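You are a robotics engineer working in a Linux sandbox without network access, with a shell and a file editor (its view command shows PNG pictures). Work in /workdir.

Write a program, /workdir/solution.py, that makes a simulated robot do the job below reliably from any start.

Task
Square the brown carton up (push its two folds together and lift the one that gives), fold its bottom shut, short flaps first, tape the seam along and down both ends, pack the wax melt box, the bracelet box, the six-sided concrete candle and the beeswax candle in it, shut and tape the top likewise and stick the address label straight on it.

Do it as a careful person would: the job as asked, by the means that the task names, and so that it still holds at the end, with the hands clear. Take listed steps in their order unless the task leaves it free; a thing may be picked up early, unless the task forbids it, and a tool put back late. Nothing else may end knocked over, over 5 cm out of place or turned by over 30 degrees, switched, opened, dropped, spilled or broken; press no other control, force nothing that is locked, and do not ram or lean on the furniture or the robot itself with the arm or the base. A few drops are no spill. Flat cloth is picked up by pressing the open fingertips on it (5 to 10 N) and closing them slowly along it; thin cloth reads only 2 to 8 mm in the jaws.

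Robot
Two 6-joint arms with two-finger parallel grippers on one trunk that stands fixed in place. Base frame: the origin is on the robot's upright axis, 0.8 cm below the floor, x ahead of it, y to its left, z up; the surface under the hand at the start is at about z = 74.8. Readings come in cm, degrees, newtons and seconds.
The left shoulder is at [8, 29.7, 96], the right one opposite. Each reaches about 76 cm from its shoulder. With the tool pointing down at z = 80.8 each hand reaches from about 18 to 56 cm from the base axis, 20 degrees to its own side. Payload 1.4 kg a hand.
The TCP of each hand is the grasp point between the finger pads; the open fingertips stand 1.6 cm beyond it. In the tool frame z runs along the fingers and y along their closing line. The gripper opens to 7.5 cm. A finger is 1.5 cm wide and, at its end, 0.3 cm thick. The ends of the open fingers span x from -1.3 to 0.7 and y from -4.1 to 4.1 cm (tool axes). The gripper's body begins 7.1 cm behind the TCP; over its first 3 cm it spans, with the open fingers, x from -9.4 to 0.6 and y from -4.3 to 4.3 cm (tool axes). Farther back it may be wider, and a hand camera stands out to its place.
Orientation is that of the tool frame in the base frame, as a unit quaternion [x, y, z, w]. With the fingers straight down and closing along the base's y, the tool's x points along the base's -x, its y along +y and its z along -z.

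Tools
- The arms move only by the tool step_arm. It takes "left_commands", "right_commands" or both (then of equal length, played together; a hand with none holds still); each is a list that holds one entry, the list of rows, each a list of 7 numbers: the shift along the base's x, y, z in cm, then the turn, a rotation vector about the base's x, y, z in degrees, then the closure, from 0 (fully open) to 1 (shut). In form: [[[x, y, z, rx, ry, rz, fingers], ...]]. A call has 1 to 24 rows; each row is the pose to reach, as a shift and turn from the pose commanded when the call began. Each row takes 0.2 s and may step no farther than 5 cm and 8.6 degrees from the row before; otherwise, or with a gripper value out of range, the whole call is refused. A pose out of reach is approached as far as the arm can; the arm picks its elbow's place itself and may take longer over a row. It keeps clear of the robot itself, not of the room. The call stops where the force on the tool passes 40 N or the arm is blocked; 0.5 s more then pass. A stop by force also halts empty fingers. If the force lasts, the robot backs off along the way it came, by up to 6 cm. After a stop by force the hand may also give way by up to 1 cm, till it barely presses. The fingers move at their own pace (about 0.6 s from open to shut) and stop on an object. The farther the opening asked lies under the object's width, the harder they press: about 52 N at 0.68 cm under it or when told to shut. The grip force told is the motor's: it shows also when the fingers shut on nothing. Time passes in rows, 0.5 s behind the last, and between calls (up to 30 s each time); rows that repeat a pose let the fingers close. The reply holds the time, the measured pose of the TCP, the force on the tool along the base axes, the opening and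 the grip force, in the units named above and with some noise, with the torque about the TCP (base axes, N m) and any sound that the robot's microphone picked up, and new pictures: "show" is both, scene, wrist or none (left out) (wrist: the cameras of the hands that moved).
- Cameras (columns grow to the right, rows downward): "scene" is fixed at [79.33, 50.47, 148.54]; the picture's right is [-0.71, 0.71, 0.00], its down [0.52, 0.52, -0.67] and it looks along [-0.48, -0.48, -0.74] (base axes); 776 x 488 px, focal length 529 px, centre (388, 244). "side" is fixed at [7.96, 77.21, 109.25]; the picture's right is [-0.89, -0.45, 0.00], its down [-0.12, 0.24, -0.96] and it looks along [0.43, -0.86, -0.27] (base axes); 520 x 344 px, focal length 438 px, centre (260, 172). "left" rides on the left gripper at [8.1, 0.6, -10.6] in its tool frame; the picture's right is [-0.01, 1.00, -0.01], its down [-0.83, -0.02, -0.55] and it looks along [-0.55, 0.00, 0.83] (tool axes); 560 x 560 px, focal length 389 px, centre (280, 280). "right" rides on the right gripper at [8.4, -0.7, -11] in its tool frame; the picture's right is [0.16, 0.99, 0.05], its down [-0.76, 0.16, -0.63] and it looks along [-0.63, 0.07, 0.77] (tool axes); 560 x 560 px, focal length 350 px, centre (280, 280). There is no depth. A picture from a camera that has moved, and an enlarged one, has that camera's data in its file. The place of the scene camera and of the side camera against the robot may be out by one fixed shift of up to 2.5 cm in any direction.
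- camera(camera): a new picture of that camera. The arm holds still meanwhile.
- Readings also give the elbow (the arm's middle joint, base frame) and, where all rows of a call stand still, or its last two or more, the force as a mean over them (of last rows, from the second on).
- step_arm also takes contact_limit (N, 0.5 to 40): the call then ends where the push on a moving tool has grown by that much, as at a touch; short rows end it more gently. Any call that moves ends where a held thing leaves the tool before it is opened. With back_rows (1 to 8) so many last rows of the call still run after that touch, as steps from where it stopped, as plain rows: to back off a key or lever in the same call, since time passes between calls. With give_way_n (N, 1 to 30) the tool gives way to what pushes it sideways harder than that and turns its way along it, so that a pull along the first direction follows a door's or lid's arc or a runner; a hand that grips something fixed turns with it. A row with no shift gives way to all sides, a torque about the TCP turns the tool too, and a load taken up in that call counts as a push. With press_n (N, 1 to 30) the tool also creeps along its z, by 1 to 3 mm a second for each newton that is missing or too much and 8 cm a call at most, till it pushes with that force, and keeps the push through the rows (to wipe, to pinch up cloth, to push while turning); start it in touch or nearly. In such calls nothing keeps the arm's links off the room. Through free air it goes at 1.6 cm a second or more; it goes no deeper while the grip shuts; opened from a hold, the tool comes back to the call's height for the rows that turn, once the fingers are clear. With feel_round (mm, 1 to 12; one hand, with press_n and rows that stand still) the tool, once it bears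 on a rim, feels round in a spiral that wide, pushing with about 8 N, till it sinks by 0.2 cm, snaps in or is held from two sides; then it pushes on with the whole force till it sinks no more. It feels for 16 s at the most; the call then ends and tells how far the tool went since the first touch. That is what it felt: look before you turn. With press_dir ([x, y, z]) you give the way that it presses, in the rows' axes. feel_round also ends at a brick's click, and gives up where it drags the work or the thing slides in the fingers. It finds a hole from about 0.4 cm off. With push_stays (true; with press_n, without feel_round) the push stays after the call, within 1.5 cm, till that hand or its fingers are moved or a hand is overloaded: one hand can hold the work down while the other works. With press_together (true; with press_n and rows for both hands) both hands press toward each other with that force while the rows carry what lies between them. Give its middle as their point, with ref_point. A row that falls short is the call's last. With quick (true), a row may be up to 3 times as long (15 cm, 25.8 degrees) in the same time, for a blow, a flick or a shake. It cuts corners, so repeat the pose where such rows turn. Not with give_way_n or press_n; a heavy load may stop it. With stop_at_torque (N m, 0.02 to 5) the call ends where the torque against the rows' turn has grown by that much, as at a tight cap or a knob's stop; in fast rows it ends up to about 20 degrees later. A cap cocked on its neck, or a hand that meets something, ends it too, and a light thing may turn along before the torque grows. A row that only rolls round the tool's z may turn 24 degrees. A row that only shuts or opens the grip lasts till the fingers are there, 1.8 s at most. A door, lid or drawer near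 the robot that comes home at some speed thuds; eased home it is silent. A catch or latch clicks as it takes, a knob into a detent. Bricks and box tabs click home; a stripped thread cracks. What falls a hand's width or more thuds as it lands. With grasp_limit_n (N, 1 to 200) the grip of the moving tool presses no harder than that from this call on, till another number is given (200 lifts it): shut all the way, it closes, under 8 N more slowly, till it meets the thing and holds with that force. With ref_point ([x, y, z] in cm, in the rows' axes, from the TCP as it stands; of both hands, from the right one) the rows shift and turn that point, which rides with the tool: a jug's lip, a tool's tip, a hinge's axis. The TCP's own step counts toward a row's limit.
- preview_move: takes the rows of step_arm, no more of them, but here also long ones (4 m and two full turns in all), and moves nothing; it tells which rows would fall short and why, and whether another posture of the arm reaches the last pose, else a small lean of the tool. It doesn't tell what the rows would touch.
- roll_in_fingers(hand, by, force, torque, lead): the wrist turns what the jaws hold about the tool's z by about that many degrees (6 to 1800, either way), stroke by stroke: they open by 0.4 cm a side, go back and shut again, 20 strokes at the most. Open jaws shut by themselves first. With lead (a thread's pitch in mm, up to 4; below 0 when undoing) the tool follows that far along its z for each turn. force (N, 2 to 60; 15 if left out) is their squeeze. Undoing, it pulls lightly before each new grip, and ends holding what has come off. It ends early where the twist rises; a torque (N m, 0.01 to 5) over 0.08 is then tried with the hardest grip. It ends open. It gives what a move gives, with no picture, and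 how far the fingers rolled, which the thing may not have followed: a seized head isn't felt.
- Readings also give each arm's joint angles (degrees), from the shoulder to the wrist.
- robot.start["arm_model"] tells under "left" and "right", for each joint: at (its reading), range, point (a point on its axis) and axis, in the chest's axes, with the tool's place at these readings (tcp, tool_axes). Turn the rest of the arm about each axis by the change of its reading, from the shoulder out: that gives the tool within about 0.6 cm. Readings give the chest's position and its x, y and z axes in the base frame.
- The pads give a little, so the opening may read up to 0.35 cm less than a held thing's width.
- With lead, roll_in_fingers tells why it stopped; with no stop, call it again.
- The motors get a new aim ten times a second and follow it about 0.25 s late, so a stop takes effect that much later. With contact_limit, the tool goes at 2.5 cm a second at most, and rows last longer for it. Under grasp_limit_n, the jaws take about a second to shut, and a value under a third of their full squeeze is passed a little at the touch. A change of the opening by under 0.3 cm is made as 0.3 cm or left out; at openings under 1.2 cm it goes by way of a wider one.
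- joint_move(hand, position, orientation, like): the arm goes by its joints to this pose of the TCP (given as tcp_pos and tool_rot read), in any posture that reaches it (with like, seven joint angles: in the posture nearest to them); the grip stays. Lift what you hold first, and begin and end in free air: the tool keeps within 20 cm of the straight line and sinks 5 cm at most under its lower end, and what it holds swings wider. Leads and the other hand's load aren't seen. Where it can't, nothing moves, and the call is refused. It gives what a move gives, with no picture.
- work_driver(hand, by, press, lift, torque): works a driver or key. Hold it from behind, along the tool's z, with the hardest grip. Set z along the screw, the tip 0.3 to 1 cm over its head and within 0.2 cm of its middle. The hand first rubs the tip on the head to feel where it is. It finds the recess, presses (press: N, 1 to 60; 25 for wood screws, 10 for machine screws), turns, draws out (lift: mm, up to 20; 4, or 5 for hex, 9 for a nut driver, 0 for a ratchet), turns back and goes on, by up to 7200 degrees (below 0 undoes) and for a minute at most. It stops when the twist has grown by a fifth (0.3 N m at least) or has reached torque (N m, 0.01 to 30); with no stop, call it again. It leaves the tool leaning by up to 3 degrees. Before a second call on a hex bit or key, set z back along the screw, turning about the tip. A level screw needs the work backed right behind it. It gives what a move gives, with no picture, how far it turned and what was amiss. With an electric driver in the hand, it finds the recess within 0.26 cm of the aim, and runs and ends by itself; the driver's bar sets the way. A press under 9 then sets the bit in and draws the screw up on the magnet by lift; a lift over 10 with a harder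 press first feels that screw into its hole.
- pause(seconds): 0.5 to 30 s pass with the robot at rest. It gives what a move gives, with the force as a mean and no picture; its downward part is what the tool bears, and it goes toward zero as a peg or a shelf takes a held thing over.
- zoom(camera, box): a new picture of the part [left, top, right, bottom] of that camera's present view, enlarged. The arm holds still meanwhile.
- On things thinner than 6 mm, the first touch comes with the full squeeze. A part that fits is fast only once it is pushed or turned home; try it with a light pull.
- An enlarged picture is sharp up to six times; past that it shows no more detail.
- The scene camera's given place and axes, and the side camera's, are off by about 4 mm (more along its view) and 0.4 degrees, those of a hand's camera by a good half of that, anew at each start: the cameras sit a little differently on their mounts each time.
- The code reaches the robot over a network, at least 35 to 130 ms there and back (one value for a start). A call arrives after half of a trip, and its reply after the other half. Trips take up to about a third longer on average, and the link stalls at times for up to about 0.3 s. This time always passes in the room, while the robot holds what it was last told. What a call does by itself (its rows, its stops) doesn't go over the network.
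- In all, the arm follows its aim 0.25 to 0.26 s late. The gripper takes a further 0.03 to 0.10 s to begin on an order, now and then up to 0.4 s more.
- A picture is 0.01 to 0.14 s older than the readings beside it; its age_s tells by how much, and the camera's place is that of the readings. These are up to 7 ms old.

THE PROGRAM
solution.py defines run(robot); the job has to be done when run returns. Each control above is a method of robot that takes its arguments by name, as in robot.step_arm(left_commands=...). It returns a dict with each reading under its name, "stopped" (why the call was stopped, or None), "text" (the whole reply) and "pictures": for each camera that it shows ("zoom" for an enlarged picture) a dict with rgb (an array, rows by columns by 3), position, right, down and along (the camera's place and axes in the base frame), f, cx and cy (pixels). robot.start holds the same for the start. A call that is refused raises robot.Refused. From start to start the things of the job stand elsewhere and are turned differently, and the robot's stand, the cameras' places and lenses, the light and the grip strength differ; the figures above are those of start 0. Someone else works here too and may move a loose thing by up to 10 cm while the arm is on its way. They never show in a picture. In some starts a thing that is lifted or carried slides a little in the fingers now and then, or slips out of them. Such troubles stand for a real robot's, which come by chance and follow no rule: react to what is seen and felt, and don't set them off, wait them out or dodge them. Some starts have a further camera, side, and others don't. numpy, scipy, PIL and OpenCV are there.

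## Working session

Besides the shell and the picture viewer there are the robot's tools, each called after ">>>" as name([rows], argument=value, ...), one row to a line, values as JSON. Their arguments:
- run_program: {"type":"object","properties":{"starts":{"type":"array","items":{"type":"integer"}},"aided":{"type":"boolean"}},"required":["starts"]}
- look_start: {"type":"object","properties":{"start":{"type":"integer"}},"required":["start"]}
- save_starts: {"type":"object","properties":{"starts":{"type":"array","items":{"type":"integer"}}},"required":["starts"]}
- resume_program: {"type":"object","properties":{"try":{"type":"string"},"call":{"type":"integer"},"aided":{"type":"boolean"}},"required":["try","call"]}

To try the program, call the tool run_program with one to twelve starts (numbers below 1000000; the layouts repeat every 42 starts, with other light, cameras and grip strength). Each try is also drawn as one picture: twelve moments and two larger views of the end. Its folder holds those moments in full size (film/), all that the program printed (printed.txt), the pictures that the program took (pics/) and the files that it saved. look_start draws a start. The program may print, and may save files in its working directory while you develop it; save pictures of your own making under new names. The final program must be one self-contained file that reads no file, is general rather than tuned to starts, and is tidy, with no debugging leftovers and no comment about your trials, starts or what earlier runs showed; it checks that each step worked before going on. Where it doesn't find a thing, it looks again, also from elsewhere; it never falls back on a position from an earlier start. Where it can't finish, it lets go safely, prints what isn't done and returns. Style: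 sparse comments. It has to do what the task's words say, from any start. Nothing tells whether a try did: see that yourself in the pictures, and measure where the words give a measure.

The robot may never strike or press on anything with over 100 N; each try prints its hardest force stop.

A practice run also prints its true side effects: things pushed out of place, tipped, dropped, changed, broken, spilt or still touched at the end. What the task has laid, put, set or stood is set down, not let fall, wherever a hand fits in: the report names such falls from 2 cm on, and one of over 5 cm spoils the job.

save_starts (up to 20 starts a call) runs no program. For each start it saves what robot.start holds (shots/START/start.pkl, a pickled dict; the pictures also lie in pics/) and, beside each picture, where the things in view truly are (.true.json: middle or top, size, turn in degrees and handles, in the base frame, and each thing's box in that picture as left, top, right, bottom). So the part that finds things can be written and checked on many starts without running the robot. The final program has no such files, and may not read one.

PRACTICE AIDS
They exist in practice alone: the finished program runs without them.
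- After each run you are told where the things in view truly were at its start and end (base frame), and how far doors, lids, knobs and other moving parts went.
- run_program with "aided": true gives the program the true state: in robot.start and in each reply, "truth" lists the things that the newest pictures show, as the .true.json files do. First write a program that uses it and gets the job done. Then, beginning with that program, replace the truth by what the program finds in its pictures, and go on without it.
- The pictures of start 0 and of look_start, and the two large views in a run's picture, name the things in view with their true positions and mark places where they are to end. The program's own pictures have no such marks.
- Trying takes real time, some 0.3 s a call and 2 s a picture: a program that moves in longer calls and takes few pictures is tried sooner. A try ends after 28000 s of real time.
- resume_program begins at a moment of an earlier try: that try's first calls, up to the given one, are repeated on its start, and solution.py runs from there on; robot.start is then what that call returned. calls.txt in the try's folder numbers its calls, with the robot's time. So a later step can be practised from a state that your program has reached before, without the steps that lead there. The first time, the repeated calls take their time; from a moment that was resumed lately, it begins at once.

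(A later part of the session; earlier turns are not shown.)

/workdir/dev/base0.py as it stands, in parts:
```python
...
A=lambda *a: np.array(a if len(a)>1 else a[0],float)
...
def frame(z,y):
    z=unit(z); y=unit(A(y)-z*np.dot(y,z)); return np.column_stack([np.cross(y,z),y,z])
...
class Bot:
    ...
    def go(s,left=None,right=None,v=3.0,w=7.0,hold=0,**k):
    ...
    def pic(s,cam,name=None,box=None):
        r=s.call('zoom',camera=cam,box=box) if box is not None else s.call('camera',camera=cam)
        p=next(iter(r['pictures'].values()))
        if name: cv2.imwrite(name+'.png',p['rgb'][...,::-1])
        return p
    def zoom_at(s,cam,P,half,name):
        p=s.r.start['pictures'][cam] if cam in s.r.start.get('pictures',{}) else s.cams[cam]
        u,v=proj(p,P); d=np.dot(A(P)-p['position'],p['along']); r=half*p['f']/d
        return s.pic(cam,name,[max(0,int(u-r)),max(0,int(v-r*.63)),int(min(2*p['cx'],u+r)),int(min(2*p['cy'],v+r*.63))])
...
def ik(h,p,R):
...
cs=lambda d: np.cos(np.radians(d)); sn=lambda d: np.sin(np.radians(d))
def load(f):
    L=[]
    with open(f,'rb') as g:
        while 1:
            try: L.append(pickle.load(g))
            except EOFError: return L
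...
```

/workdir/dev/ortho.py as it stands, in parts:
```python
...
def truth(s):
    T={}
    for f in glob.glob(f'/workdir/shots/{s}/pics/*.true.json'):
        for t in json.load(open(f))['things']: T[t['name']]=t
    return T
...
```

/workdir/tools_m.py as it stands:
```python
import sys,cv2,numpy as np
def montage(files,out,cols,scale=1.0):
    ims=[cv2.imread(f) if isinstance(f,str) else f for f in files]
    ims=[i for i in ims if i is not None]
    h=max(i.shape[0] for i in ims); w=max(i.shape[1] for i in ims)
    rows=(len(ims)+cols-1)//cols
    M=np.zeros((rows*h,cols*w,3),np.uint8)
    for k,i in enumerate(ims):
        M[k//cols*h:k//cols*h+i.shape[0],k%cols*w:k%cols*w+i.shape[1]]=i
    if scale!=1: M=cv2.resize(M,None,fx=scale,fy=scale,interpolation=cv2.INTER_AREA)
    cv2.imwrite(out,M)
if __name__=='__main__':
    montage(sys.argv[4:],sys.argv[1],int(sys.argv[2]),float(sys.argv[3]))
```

```bash
cd /workdir && ls && ls dev runs shots | head -80 && cat dev/base0.py && cat dev/e2.py && cat dev/v.py && cat dev/mk.sh
```

```text
__pycache__
dev
pics
runs
shots
solution.py
start0
tools_m.py
view
dev:
base0.py
e1.py
e2.py
e3.py
mk.sh
ortho.py
v.py

runs:
002_start8
003_start8
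004_start11
005_start1
006_start1
007_start1
008_start1
009_start14
010_start14
011_start14
012_start14
013_start14

shots:
0
1
10
11
12
13
14
15
16
17
18
19
2
3
4
5
6
7
8
9
import numpy as np, cv2, json, pickle, time
from scipy.spatial.transform import Rotation as Rot, Slerp
np.set_printoptions(precision=2,suppress=True,linewidth=200)
A=lambda *a: np.array(a if len(a)>1 else a[0],float)
def unit(v): v=np.asarray(v,float); return v/np.linalg.norm(v)
def rot(axis,deg): return Rot.from_rotvec(unit(axis)*np.radians(deg)).as_matrix()
def rv(R): return np.degrees(Rot.from_matrix(R).as_rotvec())
def frame(z,y):
    z=unit(z); y=unit(A(y)-z*np.dot(y,z)); return np.column_stack([np.cross(y,z),y,z])
DOWN=frame([0,0,-1],[0,1,0])
X,Y,Z=np.eye(3)
class Bot:
    def __init__(s,robot,cmd=None):
        s.r=robot; s.last=robot.start; s.n=0
        s.cmd=cmd or {h:[A(s.last[h+'_tcp_pos']),Rot.from_quat(s.last[h+'_tool_rot']).as_matrix(),0.0] for h in('left','right')}
        s.truth={t['name']:t for t in s.last.get('truth',[])}
    def call(s,name,**k):
        r=getattr(s.r,name)(**k); s.n+=1
        if 'left_tcp_pos' in r or 'right_tcp_pos' in r: s.last={**s.last,**r}
        for t in r.get('truth',[]): s.truth[t['name']]=t
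        return r
    def pos(s,h): return A(s.last[h+'_tcp_pos'])
    def R(s,h): return Rot.from_quat(s.last[h+'_tool_rot']).as_matrix()
    def go(s,left=None,right=None,v=3.0,w=7.0,hold=0,**k):
        # left/right: list of (p,R,g) waypoints, same count
        W={h:x for h,x in(('left',left),('right',right)) if x is not None}
        W={h:([x] if isinstance(x,tuple) else x) for h,x in W.items()}
        cur={h:list(s.cmd[h]) for h in W}; rows={h:[] for h in W}
        for i in range(len(next(iter(W.values())))):
            tg={h:[cur[h][j] if W[h][i][j] is None else (A(W[h][i][j]) if j<2 else W[h][i][j]) for j in range(3)] for h in W}
            n=max(1,*[int(np.ceil(max(np.linalg.norm(tg[h][0]-cur[h][0])/v,np.linalg.norm(rv(tg[h][1]@cur[h][1].T))/w)-1e-6)) for h in W])
            for h in W:
                d=rv(tg[h][1]@cur[h][1].T)
                for j in range(1,n+1):
                    f=j/n
                    rows[h].append((cur[h][0]+f*(tg[h][0]-cur[h][0]),Rot.from_rotvec(np.radians(d*f)).as_matrix()@cur[h][1],tg[h][2]))
            cur=tg
        for h in W: rows[h]+=[rows[h][-1]]*hold
        N=len(next(iter(rows.values())))
        for a in range(0,N,24):
            kw={h+'_commands':[[[*map(float,p-s.cmd[h][0]),*map(float,rv(R@s.cmd[h][1].T)),float(g)] for p,R,g in rows[h][a:a+24]]] for h in W}
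            kk=dict(k)
            if a+24<N: kk.pop('show',None)
            r=s.call('step_arm',**kw,**kk)
            for h in W: s.cmd[h]=list(rows[h][a:a+24][-1])
            with open('log.pkl','ab') as f: pickle.dump((s.n,{h:list(s.cmd[h]) for h in s.cmd},{k:v for k,v in r.items() if k!='pictures'}),f)
            for k_,v_ in r.items():
                if 'reach' in k_ or 'sound' in k_ or 'heard' in k_: print(s.n,'!!',k_,v_)
            if r['stopped']:
                print('STOPPED',r['stopped'])
                for h in W: s.cmd[h]=[s.pos(h),s.R(h),s.cmd[h][2]]
                break
        return r
    def rep(s,tag='',hs=('left','right')):
        for h in hs:
            print(s.n,tag,h[0],'p',s.pos(h),'e',s.pos(h)-s.cmd[h][0],'er',rv(s.R(h)@s.cmd[h][1].T).round(1),'F',A(s.last[h+'_contact_force']),'w',s.last[h+'_grip_width'],s.last[h+'_grip_force'],'q',A(s.last[h+'_joint angles'])[[0,1,3,4,5,6]].round(0))
    def pic(s,cam,name=None,box=None):
        r=s.call('zoom',camera=cam,box=box) if box is not None else s.call('camera',camera=cam)
        p=next(iter(r['pictures'].values()))
        if name: cv2.imwrite(name+'.png',p['rgb'][...,::-1])
        return p
    def zoom_at(s,cam,P,half,name):
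        p=s.r.start['pictures'][cam] if cam in s.r.start.get('pictures',{}) else s.cams[cam]
        u,v=proj(p,P); d=np.dot(A(P)-p['position'],p['along']); r=half*p['f']/d
        return s.pic(cam,name,[max(0,int(u-r)),max(0,int(v-r*.63)),int(min(2*p['cx'],u+r)),int(min(2*p['cy'],v+r*.63))])
def proj(p,P):
    d=np.asarray(P,float)-p['position']; z=d@p['along']
    return np.stack([p['cx']+p['f']*(d@p['right'])/z,p['cy']+p['f']*(d@p['down'])/z],-1)
def ray(p,uv):
    uv=np.asarray(uv,float)
    return (uv[...,:1]-p['cx'])/p['f']*p['right']+(uv[...,1:]-p['cy'])/p['f']*p['down']+p['along']
def onz(p,uv,z):
    d=ray(p,uv); return p['position']+d*((z-p['position'][2])/d[...,2:])
QLO=A(-145,-85,5,-85,5,-115); QHI=A(170,115,172,85,175,115)
def ik(h,p,R):
    sg=1 if h=='left' else -1
    x,y,z=R.T
    W=A(p)-4.4*x-16.63*z-A(6,30*sg,96)
    hd=np.arctan2(W[1],W[0]); e=A(np.cos(hd),np.sin(hd),0); n=A(-e[1],e[0],0)
    phi=np.arctan2(z@e,z[2]); 
    if phi<-np.pi/4: phi+=2*np.pi
    d=np.sin(phi)*e+np.cos(phi)*Z; up=np.cross(d,n)
    q5=90+sg*np.degrees(np.arcsin(np.clip(z@n,-1,1)))
    q6=-sg*np.degrees(np.arctan2(y@up,-(x@up)))
    r,hh=W@e-2-7.4*np.sin(phi),W[2]-7.4*np.cos(phi)
    D=np.hypot(r,hh); L1,L2=26.4,np.hypot(24.5,6)
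    c=(D*D-L1*L1-L2*L2)/(2*L1*L2)
    over=max(0,D-L1-L2)
    bend=np.arccos(np.clip(c,-1,1))
    q2=np.degrees(np.arctan2(r,hh)-np.arctan2(L2*np.sin(bend),L1+L2*np.cos(bend)))
    q3=np.degrees(bend+np.arctan2(6,24.5))
    q=A(-sg*np.degrees(hd),q2,q3,np.degrees(phi)-q2-q3,q5,q6)
    m=min(np.min(q-QLO),np.min(QHI-q),np.degrees(bend)-15-10*over)
    return q,m
def tr(b,tag=''):
    T=b.truth; o=[]
    c=T.get('brown carton')
    if c: o.append(f"C{c['centre']} y{c['yaw']} t{c['tilt']}")
    for n,t in sorted(T.items()):
        if 'now' in t: o.append(''.join(w[0] for w in n.split()[2:])+('k' if 'back' in n else '')+f"={t['now']:.0f}")
    print(b.n,tag,'t=%.1f'%b.last['time_s'],*o)
def snap(b,name,P,half=30,cam='scene'):
    b.truth={}
    p=b.zoom_at(cam,P,half,name); tr(b,name); return p
def tip(b,h): return b.pos(h)+1.6*b.R(h)[:,2]
pl=lambda t,R: t-1.6*R[:,2]
def servo(b,tg,n=3,tol=0.08,**k):
    # tg: {hand:(tip,R,g)}
    b.go(**{h:(pl(t,R),R,g) for h,(t,R,g) in tg.items()},hold=2,**k)
    for i in range(n):
        e={h:t-tip(b,h) for h,(t,R,g) in tg.items()}
        if max(np.abs(x).max() for x in e.values())<tol: break
        b.go(**{h:(b.cmd[h][0]+0.8*e[h],None,None) for h in tg},hold=2)
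def touch(b,hs,d=-Z,f=5,step=0.25,n=16,verbose=False):
    F0={h:A(b.last[h+'_contact_force']) for h in hs}; out={}; log={h:[] for h in hs}
    for i in range(n):
        act=[h for h in hs if h not in out]
        if not act: break
        b.go(**{h:(b.cmd[h][0]+d*step,None,None) for h in act},hold=2)
        for h in act:
            F=A(b.last[h+'_contact_force'])
            if i==1: F0[h]=F
            log[h].append((round(float(tip(b,h)@d),2),round(float(-F@d),1)))
            if i>1 and -(F-F0[h])@d>f: out[h]=tip(b,h)
    if verbose: print(log)
    return out

def fk(h,q,jac=False):
    sg=1 if h=='left' else -1
    P=A([6,30*sg,96],[8,30*sg,96],[8,30*sg,122.4],[32.5,30*sg,128.4],[39.9,30*sg,128.4],[43.4,30*sg,128.4],[56.53,30*sg,124.0])
    ax=A([0,0,-sg],[0,1,0],[0,1,0],[0,1,0],[0,0,sg],[-sg,0,0])
    R=A([0,0,1],[0,1,0],[-1,0,0]); d=A(q)-A(0,0,90,0,90,0)
    for i in range(6):
        M=rot(ax[i],d[i]); P[i+1:]=(P[i+1:]-P[i])@M.T+P[i]; ax[i+1:]=ax[i+1:]@M.T; R=M@R
    if jac: return np.vstack([np.cross(ax,P[6]-P[:6]).T/100,ax.T])
    return P[6],R
def wall(b):
    for n,t in b.truth.items():
        if 'left wall' in n or 'right wall' in n: return t['now']
        if 'back wall' in n: return round(180-t['now'],1)
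KP=A(280,200,200,14,14,11)
def loaded(h,t,R,F):
    p=pl(t,R); q,m=ik(h,p,R); J=fk(h,q,True)
    tau=J.T@np.r_[F,np.cross(t-p,F)/100]
    return fk(h,q+np.degrees(tau/KP))
cs=lambda d: np.cos(np.radians(d)); sn=lambda d: np.sin(np.radians(d))
def load(f):
    L=[]
    with open(f,'rb') as g:
        while 1:
            try: L.append(pickle.load(g))
            except EOFError: return L
def resume(robot,run,n):
    import glob
    b=Bot(robot)
    L=[x for x in load(glob.glob(f'/workdir/runs/{run}*/log.pkl')[0]) if x[0]<=n]
    b.cmd=L[-1][1]; b.n=n
    for x in L:
        b.last={**x[2],**b.last} if x is L[-1] else b.last
    b.truth={**{t['name']:t for x in L for t in x[2].get('truth',[])},**b.truth}
    s=int(glob.glob(f'/workdir/runs/{run}*')[0].split('start')[-1])
    st=pickle.load(open(f'/workdir/shots/{s}/start.pkl','rb')); b.cams=st['pictures']; b.r.start['pictures']=st['pictures']
    return b
def run(robot):
    b=Bot(robot)
    T=b.truth; C=T['brown carton']; c=A(C['centre']); zt=C['foot_top_z'][0]
    u=A(np.cos(np.radians(C['yaw'])),np.sin(np.radians(C['yaw'])),0); a=np.cross(Z,u)
    c[2]=zt
    Rt=lambda t: frame(-Z*np.cos(np.radians(t))+u*np.sin(np.radians(t)),-u)
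    RL=Rt(30);RR=Rt(-25)
    b.go(right=(pl(c+u*27+10*Z,RR),RR,1),left=(pl(c-u*12+10*Z,RL),RL,1))
    def st(F): print(F,wall(b),b.truth['brown carton']['centre'],b.truth['brown carton']['tilt'],(tip(b,'left')-c).round(1),(tip(b,'right')-c).round(1),rv(b.R('left')@RL.T)[0].round(),rv(b.R('right')@RR.T)[0].round(),b.last['left_contact_force'],b.last['right_contact_force'])
    for hl,hr in ((0,.7),(0,.4),(-.1,.1)):
        c=A(b.truth['brown carton']['centre']);c[2]=zt
        b.go(left=(pl(c-u*12.5+1.5*Z,RL),RL,None),right=(pl(c+u*27.5+1.5*Z,RR),RR,None),v=1,hold=2)
        servo(b,{'left':(c-u*11.3+hl*Z,RL,1),'right':(c+u*26.2+hr*Z,RR,1)})
        for F,lift in ((0,0),(4,0),(7,0),(7,1.5),(10,1.5),(13,1.5),(16,1.5),(19,1.5),(22,1.5),(25,1.5)):
            b.go(left=(*loaded('left',c-u*10.6+(hl+lift*.2)*Z,RL,u*F),1),right=(*loaded('right',c+u*25.6+(lift+hr)*Z,RR,-u*F),1),v=.6,hold=2)
            st(F)
            if wall(b)>4: break
        if wall(b)>4: break
        b.go(left=(pl(c-u*10.7,RL),RL,None),right=(pl(c+u*25.7+.3*Z,RR),RR,None),v=1,hold=2)
    def arc(th,F):
        d=u*cs(th)+Z*sn(th); g=unit(21*u+15*d)
        b.go(left=(*loaded('left',c-u*10.6+hl*Z,RL,u*F),1),right=(*loaded('right',c+u*10.5+15*d+.2*Z,RR,-g*F),1),v=1,hold=2); st((th,F))
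    for th,F in ((14,F*.7),(22,8),(35,5),(50,4),(65,3),(80,3),(90,3)): arc(th,F)
    snap(b,'s1',c+u*7+5*Z)
    print('CALL',b.n)
    for th in (80,70,60,50,40): arc(th,0)
    for th in (55,70,85,95): arc(th,3)
    RL=Rt(58)
    for th in (105,115,125): arc(th,3)
    snap(b,'s2',c+u*7+5*Z)
    for th in (115,100,85,70,55): arc(th,0)
    b.call('pause',seconds=10); st(0)
    snap(b,'s3',c+u*7+5*Z)
import sys,glob,cv2,numpy as np
sys.path.insert(0,'/workdir')
from tools_m import montage
# v.py cols scale names... (from the newest run, or RUN=...)
import os
d=os.environ.get('RUN') and glob.glob(f"/workdir/runs/{os.environ['RUN']}*")[0] or max(glob.glob('/workdir/runs/*'),key=lambda f:int(os.path.basename(f).split('_')[0]))
ims=[]
for n in sys.argv[3:]:
    for f in sorted(glob.glob(f'{d}/{n}.png')+glob.glob(f'{d}/{n}.jpg')):
        im=cv2.imread(f); g=np.log(0.45)/np.log(np.clip(im.mean()/255,.1,.45))
        im=(255*(im/255.)**g).astype(np.uint8)
        cv2.putText(im,os.path.basename(f)[:-4],(5,25),0,0.9,(0,255,255),2); ims.append(im)
montage(ims,os.environ.get('OUT','/workdir/view/a.png'),int(sys.argv[1]),float(sys.argv[2])); print(d,len(ims))
#!/bin/bash
cd /workdir/dev; cat "$@" > ../solution.py; python3 -m py_compile ../solution.py
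```

View /workdir/start0/pics/000_scene.png

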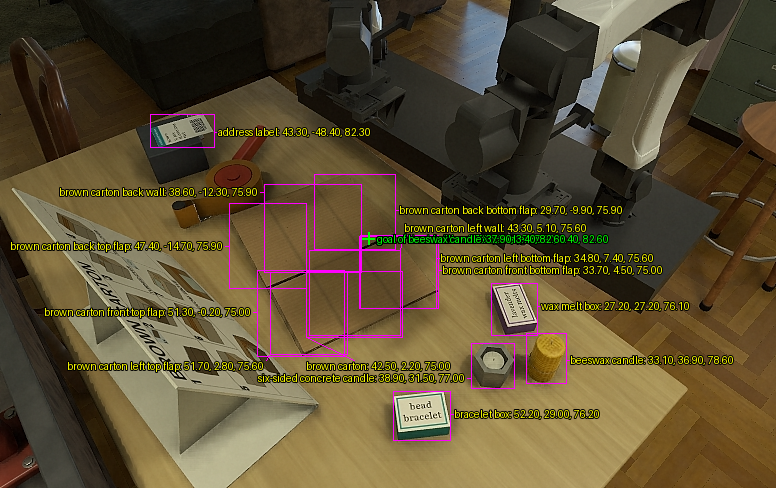

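```bash
cd /workdir && cat dev/e3.py; ls shots/14 shots/14/pics; python3 -c "
import json,glob
for f in sorted(glob.glob('shots/14/**/*scene.true.json',recursive=True)):
    d=json.load(open(f))
    for t in (d if isinstance(d,list) else d.get('things',d)): print(t)
"; ls runs/011_start14 runs/011_start14/film; ls view
```

```text
def run(robot):
    b=resume(robot,'011',21)
    T=b.truth; C=T['brown carton']; c=A(C['centre']); zt=C['foot_top_z'][0]
    u=A(np.cos(np.radians(C['yaw'])),np.sin(np.radians(C['yaw'])),0); a=np.cross(Z,u)
    c[2]=74.6; hl=0
    Rt=lambda t: frame(-Z*np.cos(np.radians(t))+u*np.sin(np.radians(t)),-u)
    RL=Rt(58);RR=Rt(-35)
    def st(F): print(F,wall(b),b.truth['brown carton']['centre'],b.truth['brown carton']['tilt'],(tip(b,'right')-c).round(1),b.last['right_contact_force'])
    b.go(right=(b.cmd['right'][0]+u*4+Z*4,None,None),v=3,hold=2); st('rel')
    b.go(right=(b.cmd['right'][0]+u*8,RR,None),left=(pl(c-u*10.8,RL),RL,1),v=2,hold=2); st('rel')
    b.call('pause',seconds=5); st('p')
    for th in (90,100,110,120,130):
        P=lambda th: c+u*10.5+13*(u*cs(th)+Z*sn(th))+.35*(u*sn(th)-Z*cs(th))+.35*Z
        w=wall(b)
        b.go(right=[(pl(P(t),RR),RR,1) for t in np.linspace(w-8,th,6)],v=1.5,hold=2); st(th)
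        b.go(right=[(pl(P(t)+u*1.5,RR),RR,1) for t in np.linspace(th,60,6)],v=3,hold=2); st('  rel')
        b.call('pause',seconds=10); st('   p')
shots/14:
pics
start.pkl

shots/14/pics:
000_left.json
000_left.png
000_left.true.json
000_right.json
000_right.png
000_right.true.json
000_scene.json
000_scene.png
000_scene.true.json
000_side.json
000_side.png
000_side.true.json
{'name': 'brown carton', 'centre': [35.3, 4.8, 74.8], 'size': [21.0, 10.6, 0.4], 'yaw': -86.0, 'tilt': 0, 'foot_top_z': [74.6, 74.9]}
{'name': 'wax melt box', 'centre': [58.3, 13.4, 75.8], 'size': [8.1, 4.9, 2.5], 'yaw': -3.0, 'tilt': 0, 'foot_top_z': [74.6, 77.1], 'box': [493, 335, 536, 386]}
{'name': 'brown carton inside', 'top': [30.6, 4.4, 82.4], 'size': [19.8, 13.8], 'yaw': -86.0}
{'name': 'bracelet box', 'centre': [45.9, 27.5, 76.0], 'size': [7.1, 5.2, 2.8], 'yaw': 102.0, 'tilt': 0, 'foot_top_z': [74.6, 77.4], 'box': [541, 274, 592, 313]}
{'name': 'six-sided concrete candle', 'centre': [31.4, 29.8, 76.7], 'size': [4.9, 5.7, 4.2], 'yaw': 82.0, 'tilt': 0, 'foot_top_z': [74.6, 78.8], 'box': [535, 219, 567, 253]}
{'name': 'beeswax candle', 'centre': [39.4, 43.0, 78.3], 'size': [4.1, 4.1, 7.4], 'yaw': 68.0, 'tilt': 0, 'foot_top_z': [74.6, 82.0], 'box': [616, 231, 649, 272]}
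{'name': 'address label', 'centre': [41.3, -48.3, 82.1], 'size': [7.6, 11.4, 0.0], 'yaw': -92.0, 'tilt': 0, 'foot_top_z': [82.0, 82.2], 'box': [101, 274, 161, 331]}
{'name': 'brown carton back bottom flap', 'centre': [27.3, -10.8, 75.7], 'handles': [[24.5, -14.4, 75.7]], 'moves': 'turns', 'axis': [0.07, -1.0, 0.0], 'pivot': [31.1, -10.6, 75.7], 'now': 0.0, 'shut_open': [90.0, 0.0], 'box': [296, 226, 402, 267]}
{'name': 'brown carton back wall', 'centre': [36.4, -10.2, 75.7], 'moves': 'turns', 'axis': [-1.0, -0.07, 0.0], 'pivot': [37.1, -20.7, 75.5], 'now': 178.0, 'shut_open': [90.0, 0.0], 'box': [298, 251, 419, 311]}
{'name': 'brown carton front bottom flap', 'centre': [26.2, 4.1, 74.8], 'handles': [[23.0, 7.3, 74.8]], 'moves': 'turns', 'axis': [-0.07, 1.0, 0.0], 'pivot': [30.0, 4.4, 74.8], 'now': 0.0, 'shut_open': [90.0, 0.0], 'box': [395, 229, 405, 251]}
{'name': 'brown carton left bottom flap', 'centre': [26.4, 7.2, 75.4], 'handles': [[23.6, 4.6, 75.5]], 'moves': 'turns', 'axis': [0.07, -1.0, 0.03], 'pivot': [30.2, 7.4, 75.4], 'now': 0.0, 'shut_open': [90.0, 0.0], 'box': [397, 219, 474, 252]}
{'name': 'brown carton left wall', 'centre': [35.1, 7.8, 75.4], 'moves': 'turns', 'axis': [-1.0, -0.07, 0.0], 'pivot': [35.7, 0.3, 75.5], 'now': 2.0, 'shut_open': [90.0, 0.0], 'box': [405, 243, 494, 290]}
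{'name': 'brown carton back top flap', 'centre': [45.5, -9.5, 75.7], 'handles': [[48.5, -9.3, 75.7]], 'moves': 'turns', 'axis': [-0.07, 1.0, 0.0], 'pivot': [41.7, -9.8, 75.7], 'now': 0.0, 'shut_open': [90.0, 0.0], 'box': [307, 291, 428, 345]}
{'name': 'brown carton right top flap', 'centre': [45.3, -12.6, 75.0], 'handles': [[48.3, -12.4, 75.0]], 'moves': 'turns', 'axis': [0.07, -1.0, 0.03], 'pivot': [41.5, -12.8, 75.0], 'now': -0.0, 'shut_open': [90.0, 0.0], 'box': [307, 316, 394, 342]}
{'name': 'brown carton left top flap', 'centre': [43.9, 8.4, 75.4], 'handles': [[46.8, 8.6, 75.4]], 'moves': 'turns', 'axis': [-0.07, 1.0, -0.03], 'pivot': [40.0, 8.1, 75.4], 'now': 0.0, 'shut_open': [90.0, 0.0], 'box': [419, 278, 507, 322]}
{'name': 'brown carton front top flap', 'centre': [44.5, 5.4, 74.8], 'handles': [[47.4, 5.6, 74.8]], 'moves': 'turns', 'axis': [0.07, -1.0, 0.0], 'pivot': [40.6, 5.1, 74.8], 'now': 0.0, 'shut_open': [90.0, 0.0], 'box': [397, 294, 507, 332]}
runs/011_start14:
calls.txt
film
film.png
log.pkl
pics
printed.txt
s1.png
s2.png
s3.png
solution.py

runs/011_start14/film:
00_0s.png
01_6s.png
02_12s.png
03_18s.png
04_24s.png
05_29s.png
06_41s.png
07_46s.png
08_53s.png
09_58s.png
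10_70s.png
11_70s.png
a.png
b.png
```

```bash
cd /workdir
python3 -c "
import json,glob
for s in range(20):
  seen=set()
  for f in sorted(glob.glob(f'shots/{s}/pics/*.true.json')):
    d=json.load(open(f))
    for t in (d if isinstance(d,list) else d.get('things',d)):
        if ('tape' in t['name'] or 'gun' in t['name']) and t['name'] not in seen:
            seen.add(t['name']); print(s,f[-16:],t)
"; ls runs/00[2-8]*/*.png | head -60
```

```text
4 0_left.true.json {'name': 'red tape gun', 'centre': [39.9, -28.6, 76.2], 'size': [30.7, 12.5, 5.8], 'yaw': -52.0, 'tilt': 0, 'foot_top_z': [73.3, 79.1], 'handles': [[32.7, -22.3, 76.2]]}
6 0_left.true.json {'name': 'red tape gun', 'centre': [55.9, -17.5, 77.6], 'size': [30.7, 12.5, 5.8], 'yaw': 45.0, 'tilt': 0, 'foot_top_z': [74.7, 80.5], 'handles': [[50.5, -25.3, 77.6]]}
9 0_left.true.json {'name': 'red tape gun', 'centre': [50.5, -25.9, 77.6], 'size': [30.7, 12.5, 5.8], 'yaw': 37.0, 'tilt': 0, 'foot_top_z': [74.7, 80.5], 'handles': [[44.1, -32.9, 77.6]]}
11 0_left.true.json {'name': 'red tape gun', 'centre': [43.1, -25.4, 77.8], 'size': [30.7, 12.5, 5.8], 'yaw': -23.0, 'tilt': 0, 'foot_top_z': [74.9, 80.7], 'handles': [[33.8, -23.3, 77.8]]}
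12 0_left.true.json {'name': 'red tape gun', 'centre': [45.5, -20.4, 76.9], 'size': [30.7, 12.5, 5.8], 'yaw': 5.0, 'tilt': 0, 'foot_top_z': [74.0, 79.8], 'handles': [[36.3, -22.9, 76.9]]}
runs/002_start8/film.png
runs/003_start8/card.png
runs/003_start8/card1.png
runs/003_start8/card2.png
runs/003_start8/card3.png
runs/003_start8/cart.png
runs/003_start8/film.png
runs/003_start8/gun.png
runs/003_start8/lab.png
runs/004_start11/card.png
runs/004_start11/film.png
runs/004_start11/gun_scene.png
runs/004_start11/gun_scene2.png
runs/004_start11/gunzoom.png
runs/004_start11/hand_scene.png
runs/004_start11/hand_side.png
runs/005_start1/film.png
runs/005_start1/g0.png
runs/005_start1/g1.png
runs/005_start1/g2.png
runs/005_start1/s0.png
runs/005_start1/s1.png
runs/005_start1/s2.png
runs/005_start1/s3.png
runs/005_start1/s4.png
runs/005_start1/s5.png
runs/005_start1/s6.png
runs/005_start1/s7.png
runs/005_start1/s8.png
runs/005_start1/s9.png
runs/006_start1/film.png
runs/006_start1/s1.png
runs/006_start1/s2.png
runs/006_start1/s3.png
runs/006_start1/s4.png
runs/006_start1/s5.png
runs/006_start1/s6.png
runs/006_start1/s7.png
runs/006_start1/s8.png
runs/006_start1/s9.png
runs/007_start1/film.png
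runs/007_start1/s1.png
runs/007_start1/s2.png
runs/007_start1/s3.png
runs/007_start1/s4.png
runs/007_start1/s5.png
runs/007_start1/s6.png
runs/007_start1/s7.png
runs/007_start1/s8.png
runs/007_start1/s9.png
runs/008_start1/film.png
runs/008_start1/s1.png
runs/008_start1/s3.png
runs/008_start1/s5.png
```

```bash
cd /workdir && RUN=004 python3 dev/v.py 2 1.0 gun_scene gun_scene2 gunzoom card && OUT=view/b.png RUN=005 python3 dev/v.py 3 0.9 'g?'
```

```text
/workdir/runs/004_start11 4
/workdir/runs/005_start1 3
```

View /workdir/view/a.png

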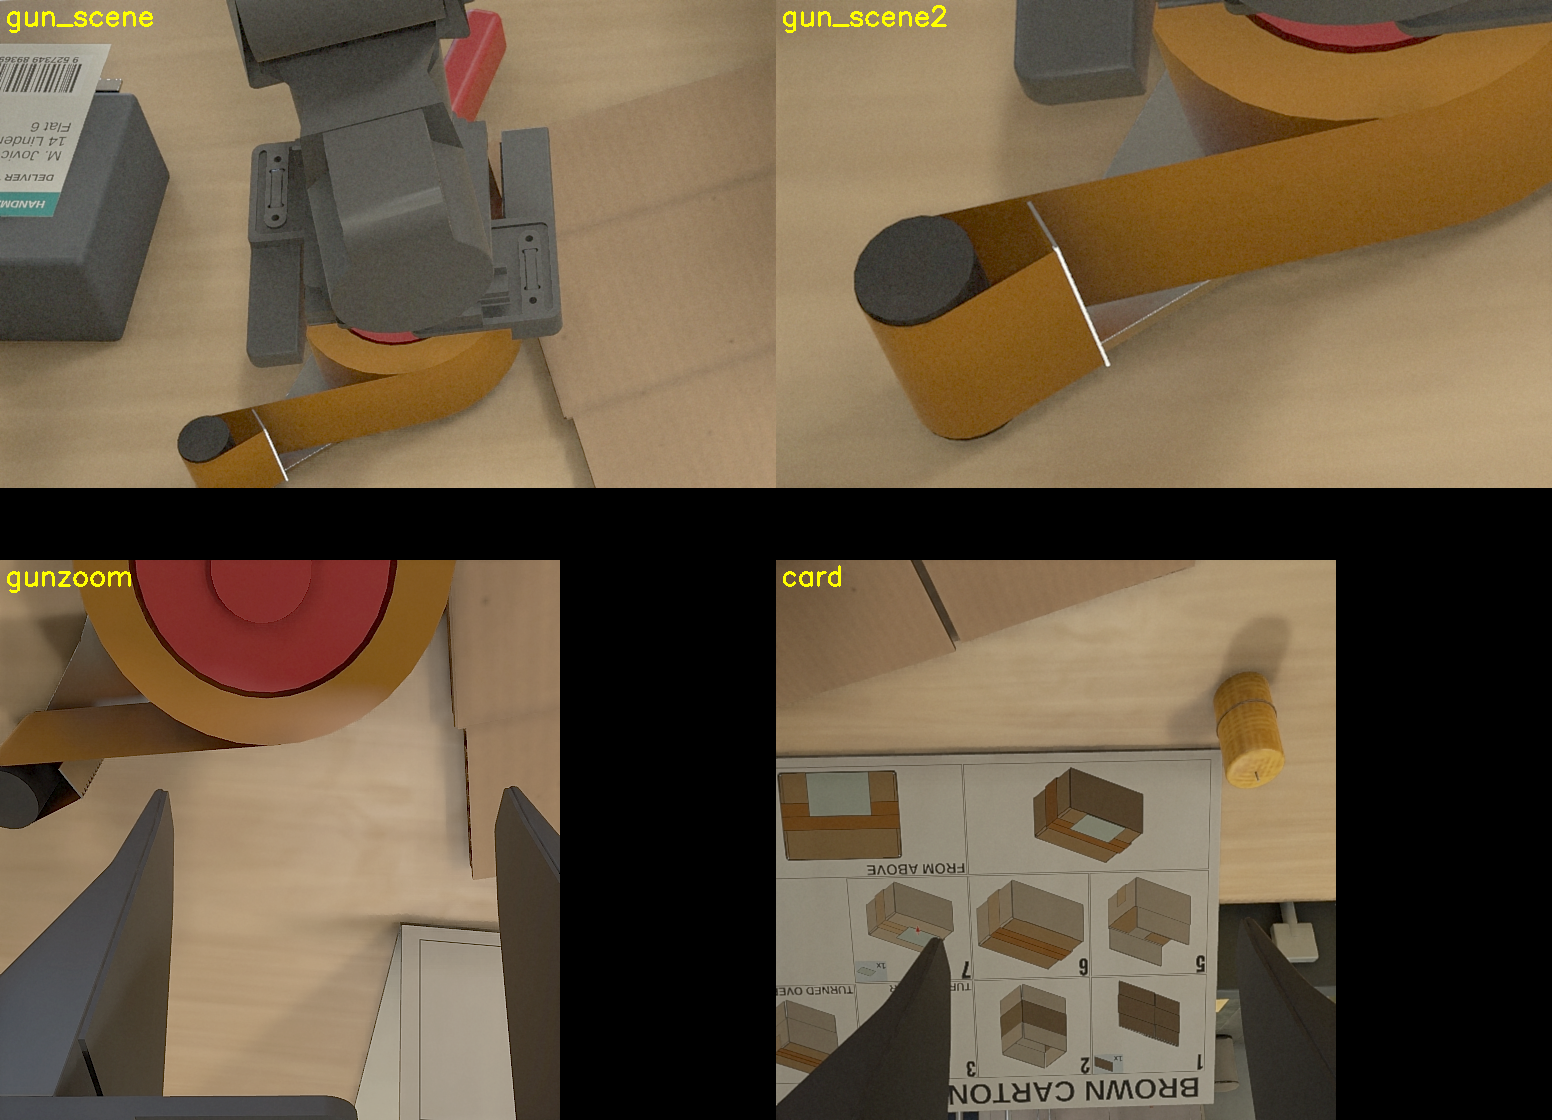

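View /workdir/view/b.png

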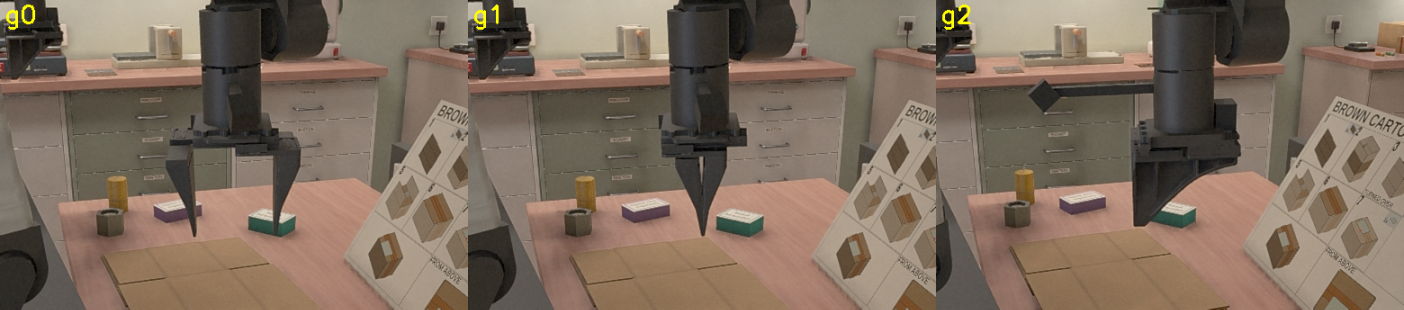

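```bash
cd /workdir && cat dev/ortho.py; cat > dev/e4.py <<'E'
def run(robot):
    b=Bot(robot)
    G=b.truth['red tape gun']; g=A(G['centre']); print(G)
    pics={}
    b.go(right=(A(22,-45,100),None,0),left=(A(25,40,100),None,0))
    pics['s']=b.zoom_at('scene',g,20,'gs')
    pics['d']=b.zoom_at('side',g,20,'gd')
    ax=A(cs(G['yaw']),sn(G['yaw']),0)
    for i,(t,off) in enumerate(((37,-8),(37,4))):
        R=frame(-Z*cs(t)+ax*sn(t),np.cross(Z,ax))
        cam=g+ax*off+Z*30
        p=cam-R@A(8.4,-.7,-11)
        print(ik('right',p,R))
        b.go(right=(p,R,0),hold=3)
        pics[i]=b.pic('right',f'gr{i}')
    print(b.truth['red tape gun'])
    pickle.dump(pics,open('pics.pkl','wb'))
E
dev/mk.sh base0.py e4.py
```

```text
exec(open('/workdir/dev/base0.py').read())
import glob,sys
sys.path.insert(0,'/workdir')
from tools_m import montage
def truth(s):
    T={}
    for f in glob.glob(f'/workdir/shots/{s}/pics/*.true.json'):
        for t in json.load(open(f))['things']: T[t['name']]=t
    return T
if __name__=='__main__':
  ims=[]
  for s in range(20):
    d=pickle.load(open(f'/workdir/shots/{s}/start.pkl','rb'));T=truth(s)
    z=T['wax melt box']['foot_top_z'][0]
    k=3.2
    xs=100-np.arange(int(100*k))/k; ys=75-np.arange(int(150*k))/k
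    G=np.stack(np.broadcast_arrays(xs[:,None],ys[None],z+1.),-1)
    p=d['pictures']['scene'];uv=proj(p,G).astype(np.float32)
    im=cv2.remap(p['rgb'],uv[...,0],uv[...,1],cv2.INTER_LINEAR)[...,::-1].copy()
    im=np.clip(im*(110/np.median(im[im>0])*0.7),0,255).astype(np.uint8)
    f=lambda x,y:(int((75-y)*k),int((100-x)*k))
    for y in(30,-30): cv2.circle(im,f(6,y),int(48*k),(0,255,0),1);cv2.circle(im,f(6,y),3,(0,255,0),-1)
    cv2.putText(im,str(s),(5,25),0,0.9,(0,255,255),2)
    ims.append(im)
  montage(ims,'/workdir/view/a.png',4)
```

>>> run_program(starts=[12], aided=true)

```text
start 12: the program ran to its end; ended at 9 s after 7 calls; force stops 0; side effects: none; picture: runs/014_start12/film.png
truly, at the start (base frame, cm): brown carton middle [50.4, 17.7, 74.2], turned -124.0 degrees; wax melt box middle [55.1, 44.9, 75.3], turned -83.0 degrees; brown carton inside top [46.5, 20.3, 81.8], turned -124.0 degrees; bracelet box middle [67.8, 42.5, 75.5], turned -145.0 degrees; six-sided concrete candle middle [68.4, 34.1, 76.1], turned 65.0 degrees; beeswax candle middle [48.0, 52.2, 77.8], turned -32.0 degrees; address label middle [51.3, -36.8, 81.5], turned -96.0 degrees; brown carton right bottom flap middle [33.1, 7.5, 74.4], turned to -0.0 degrees (shut 90.0, open 0.0); brown carton back bottom flap middle [34.5, 10.3, 75.1], turned to 0.0 degrees (shut 90.0, open 0.0); brown carton right wall middle [40.4, 2.7, 74.4], turned to 2.0 degrees (shut 90.0, open 0.0); brown carton back wall middle [42.1, 5.2, 75.1], turned to 178.0 degrees (shut 90.0, open 0.0); brown carton left bottom flap middle [44.8, 25.0, 74.8], turned to 0.0 degrees (shut 90.0, open 0.0); brown carton right top flap middle [47.7, -2.2, 74.4], turned to -0.0 degrees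 (shut 90.0, open 0.0); brown carton front bottom flap middle [42.8, 22.7, 74.2], turned to 0.0 degrees (shut 90.0, open 0.0); brown carton back top flap middle [49.7, 0.1, 75.1], turned to 0.0 degrees (shut 90.0, open 0.0); red tape gun middle [45.5, -20.4, 76.9], turned 5.0 degrees
truly, at the end (base frame, cm): brown carton middle [50.4, 17.7, 74.2], turned -124.0 degrees; wax melt box middle [55.1, 44.9, 75.3], turned -83.0 degrees; brown carton inside top [46.5, 20.3, 81.8], turned -124.0 degrees; bracelet box middle [67.8, 42.5, 75.5], turned -145.0 degrees; six-sided concrete candle middle [68.4, 34.1, 76.1], turned 65.0 degrees; beeswax candle middle [48.0, 52.2, 77.8], turned -32.0 degrees; address label middle [51.3, -36.8, 81.5], turned -96.0 degrees; red tape gun middle [45.5, -20.4, 76.9], turned 5.0 degrees; label feeder middle [53.8, -37.0, 77.7], turned -96.0 degrees; brown carton back top flap middle [49.7, 0.1, 75.1], turned to 0.0 degrees (shut 90.0, open 0.0); brown carton right top flap middle [47.7, -2.2, 74.4], turned to -0.0 degrees (shut 90.0, open 0.0); brown carton left bottom flap middle [44.8, 25.0, 74.8], turned to 0.0 degrees (shut 90.0, open 0.0); brown carton front bottom flap middle [42.8, 22.7, 74.2], turned to 0.0 degrees (shut 90.0, open 0.0); carton leaflet middle [84.6, 2.3, 87.3], turned -96.0 degrees; brown carton back wall middle [42.1, 5.2, 75.1], turned to 178.0 degrees (shut 90.0, open 0.0); brown carton back bottom flap middle [34.5, 10.3, 75.1], turned to 0.0 degrees (shut 90.0, open 0.0)
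truly, parts that move: brown carton right bottom flap turns from 90 (shut) to 0 (open) degrees: -0 at the start, -0 to -0 on the way, -0 at the end; brown carton back bottom flap turns from 90 (shut) to 0 (open) degrees: 0 at the start, 0 to 0 on the way, 0 at the end; brown carton right wall turns from 90 (shut) to 0 (open) degrees: 2 at the start, 2 to 2 on the way, 2 at the end; brown carton back wall turns from 90 (shut) to 0 (open) degrees: 178 at the start, 178 to 178 on the way, 178 at the end; brown carton left bottom flap turns from 90 (shut) to 0 (open) degrees: 0 at the start, 0 to 0 on the way, 0 at the end; brown carton right top flap turns from 90 (shut) to 0 (open) degrees: -0 at the start, -0 to -0 on the way, -0 at the end; brown carton front bottom flap turns from 90 (shut) to 0 (open) degrees: 0 at the start, 0 to 0 on the way, 0 at the end; brown carton back top flap turns from 90 (shut) to 0 (open) degrees: 0 at the start, 0 to 0 on the way, 0 at the end
{'name': 'red tape gun', 'centre': [45.5, -20.4, 76.9], 'size': [30.7, 12.5, 5.8], 'yaw': 5.0, 'tilt': 0, 'foot_top_z': [74.0, 79.8], 'handles': [[36.3, -22.9, 76.9]]}
(array([14.92, 18.31, 76.38, 48.73, 95.95,  7.95]), np.float64(36.2736193024146))
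(array([12.61, 57.2 , 13.76, 72.28, 94.57,  6.09]), np.float64(-34.65346044389026))
6 !! right hand out of reach, approached as far as the arm can row 4 (row 4: the arm can't take that pose from this posture; short by 2.4 cm and 0.0 degrees)
{'name': 'red tape gun', 'centre': [45.5, -20.4, 76.9], 'size': [30.7, 12.5, 5.8], 'yaw': 5.0, 'tilt': 0, 'foot_top_z': [74.0, 79.8], 'handles': [[36.3, -22.9, 76.9]]}
```

```bash
cd /workdir && python3 dev/v.py 2 1.0 gs gd gr0 gr1
```

```text
/workdir/runs/014_start12 4
```

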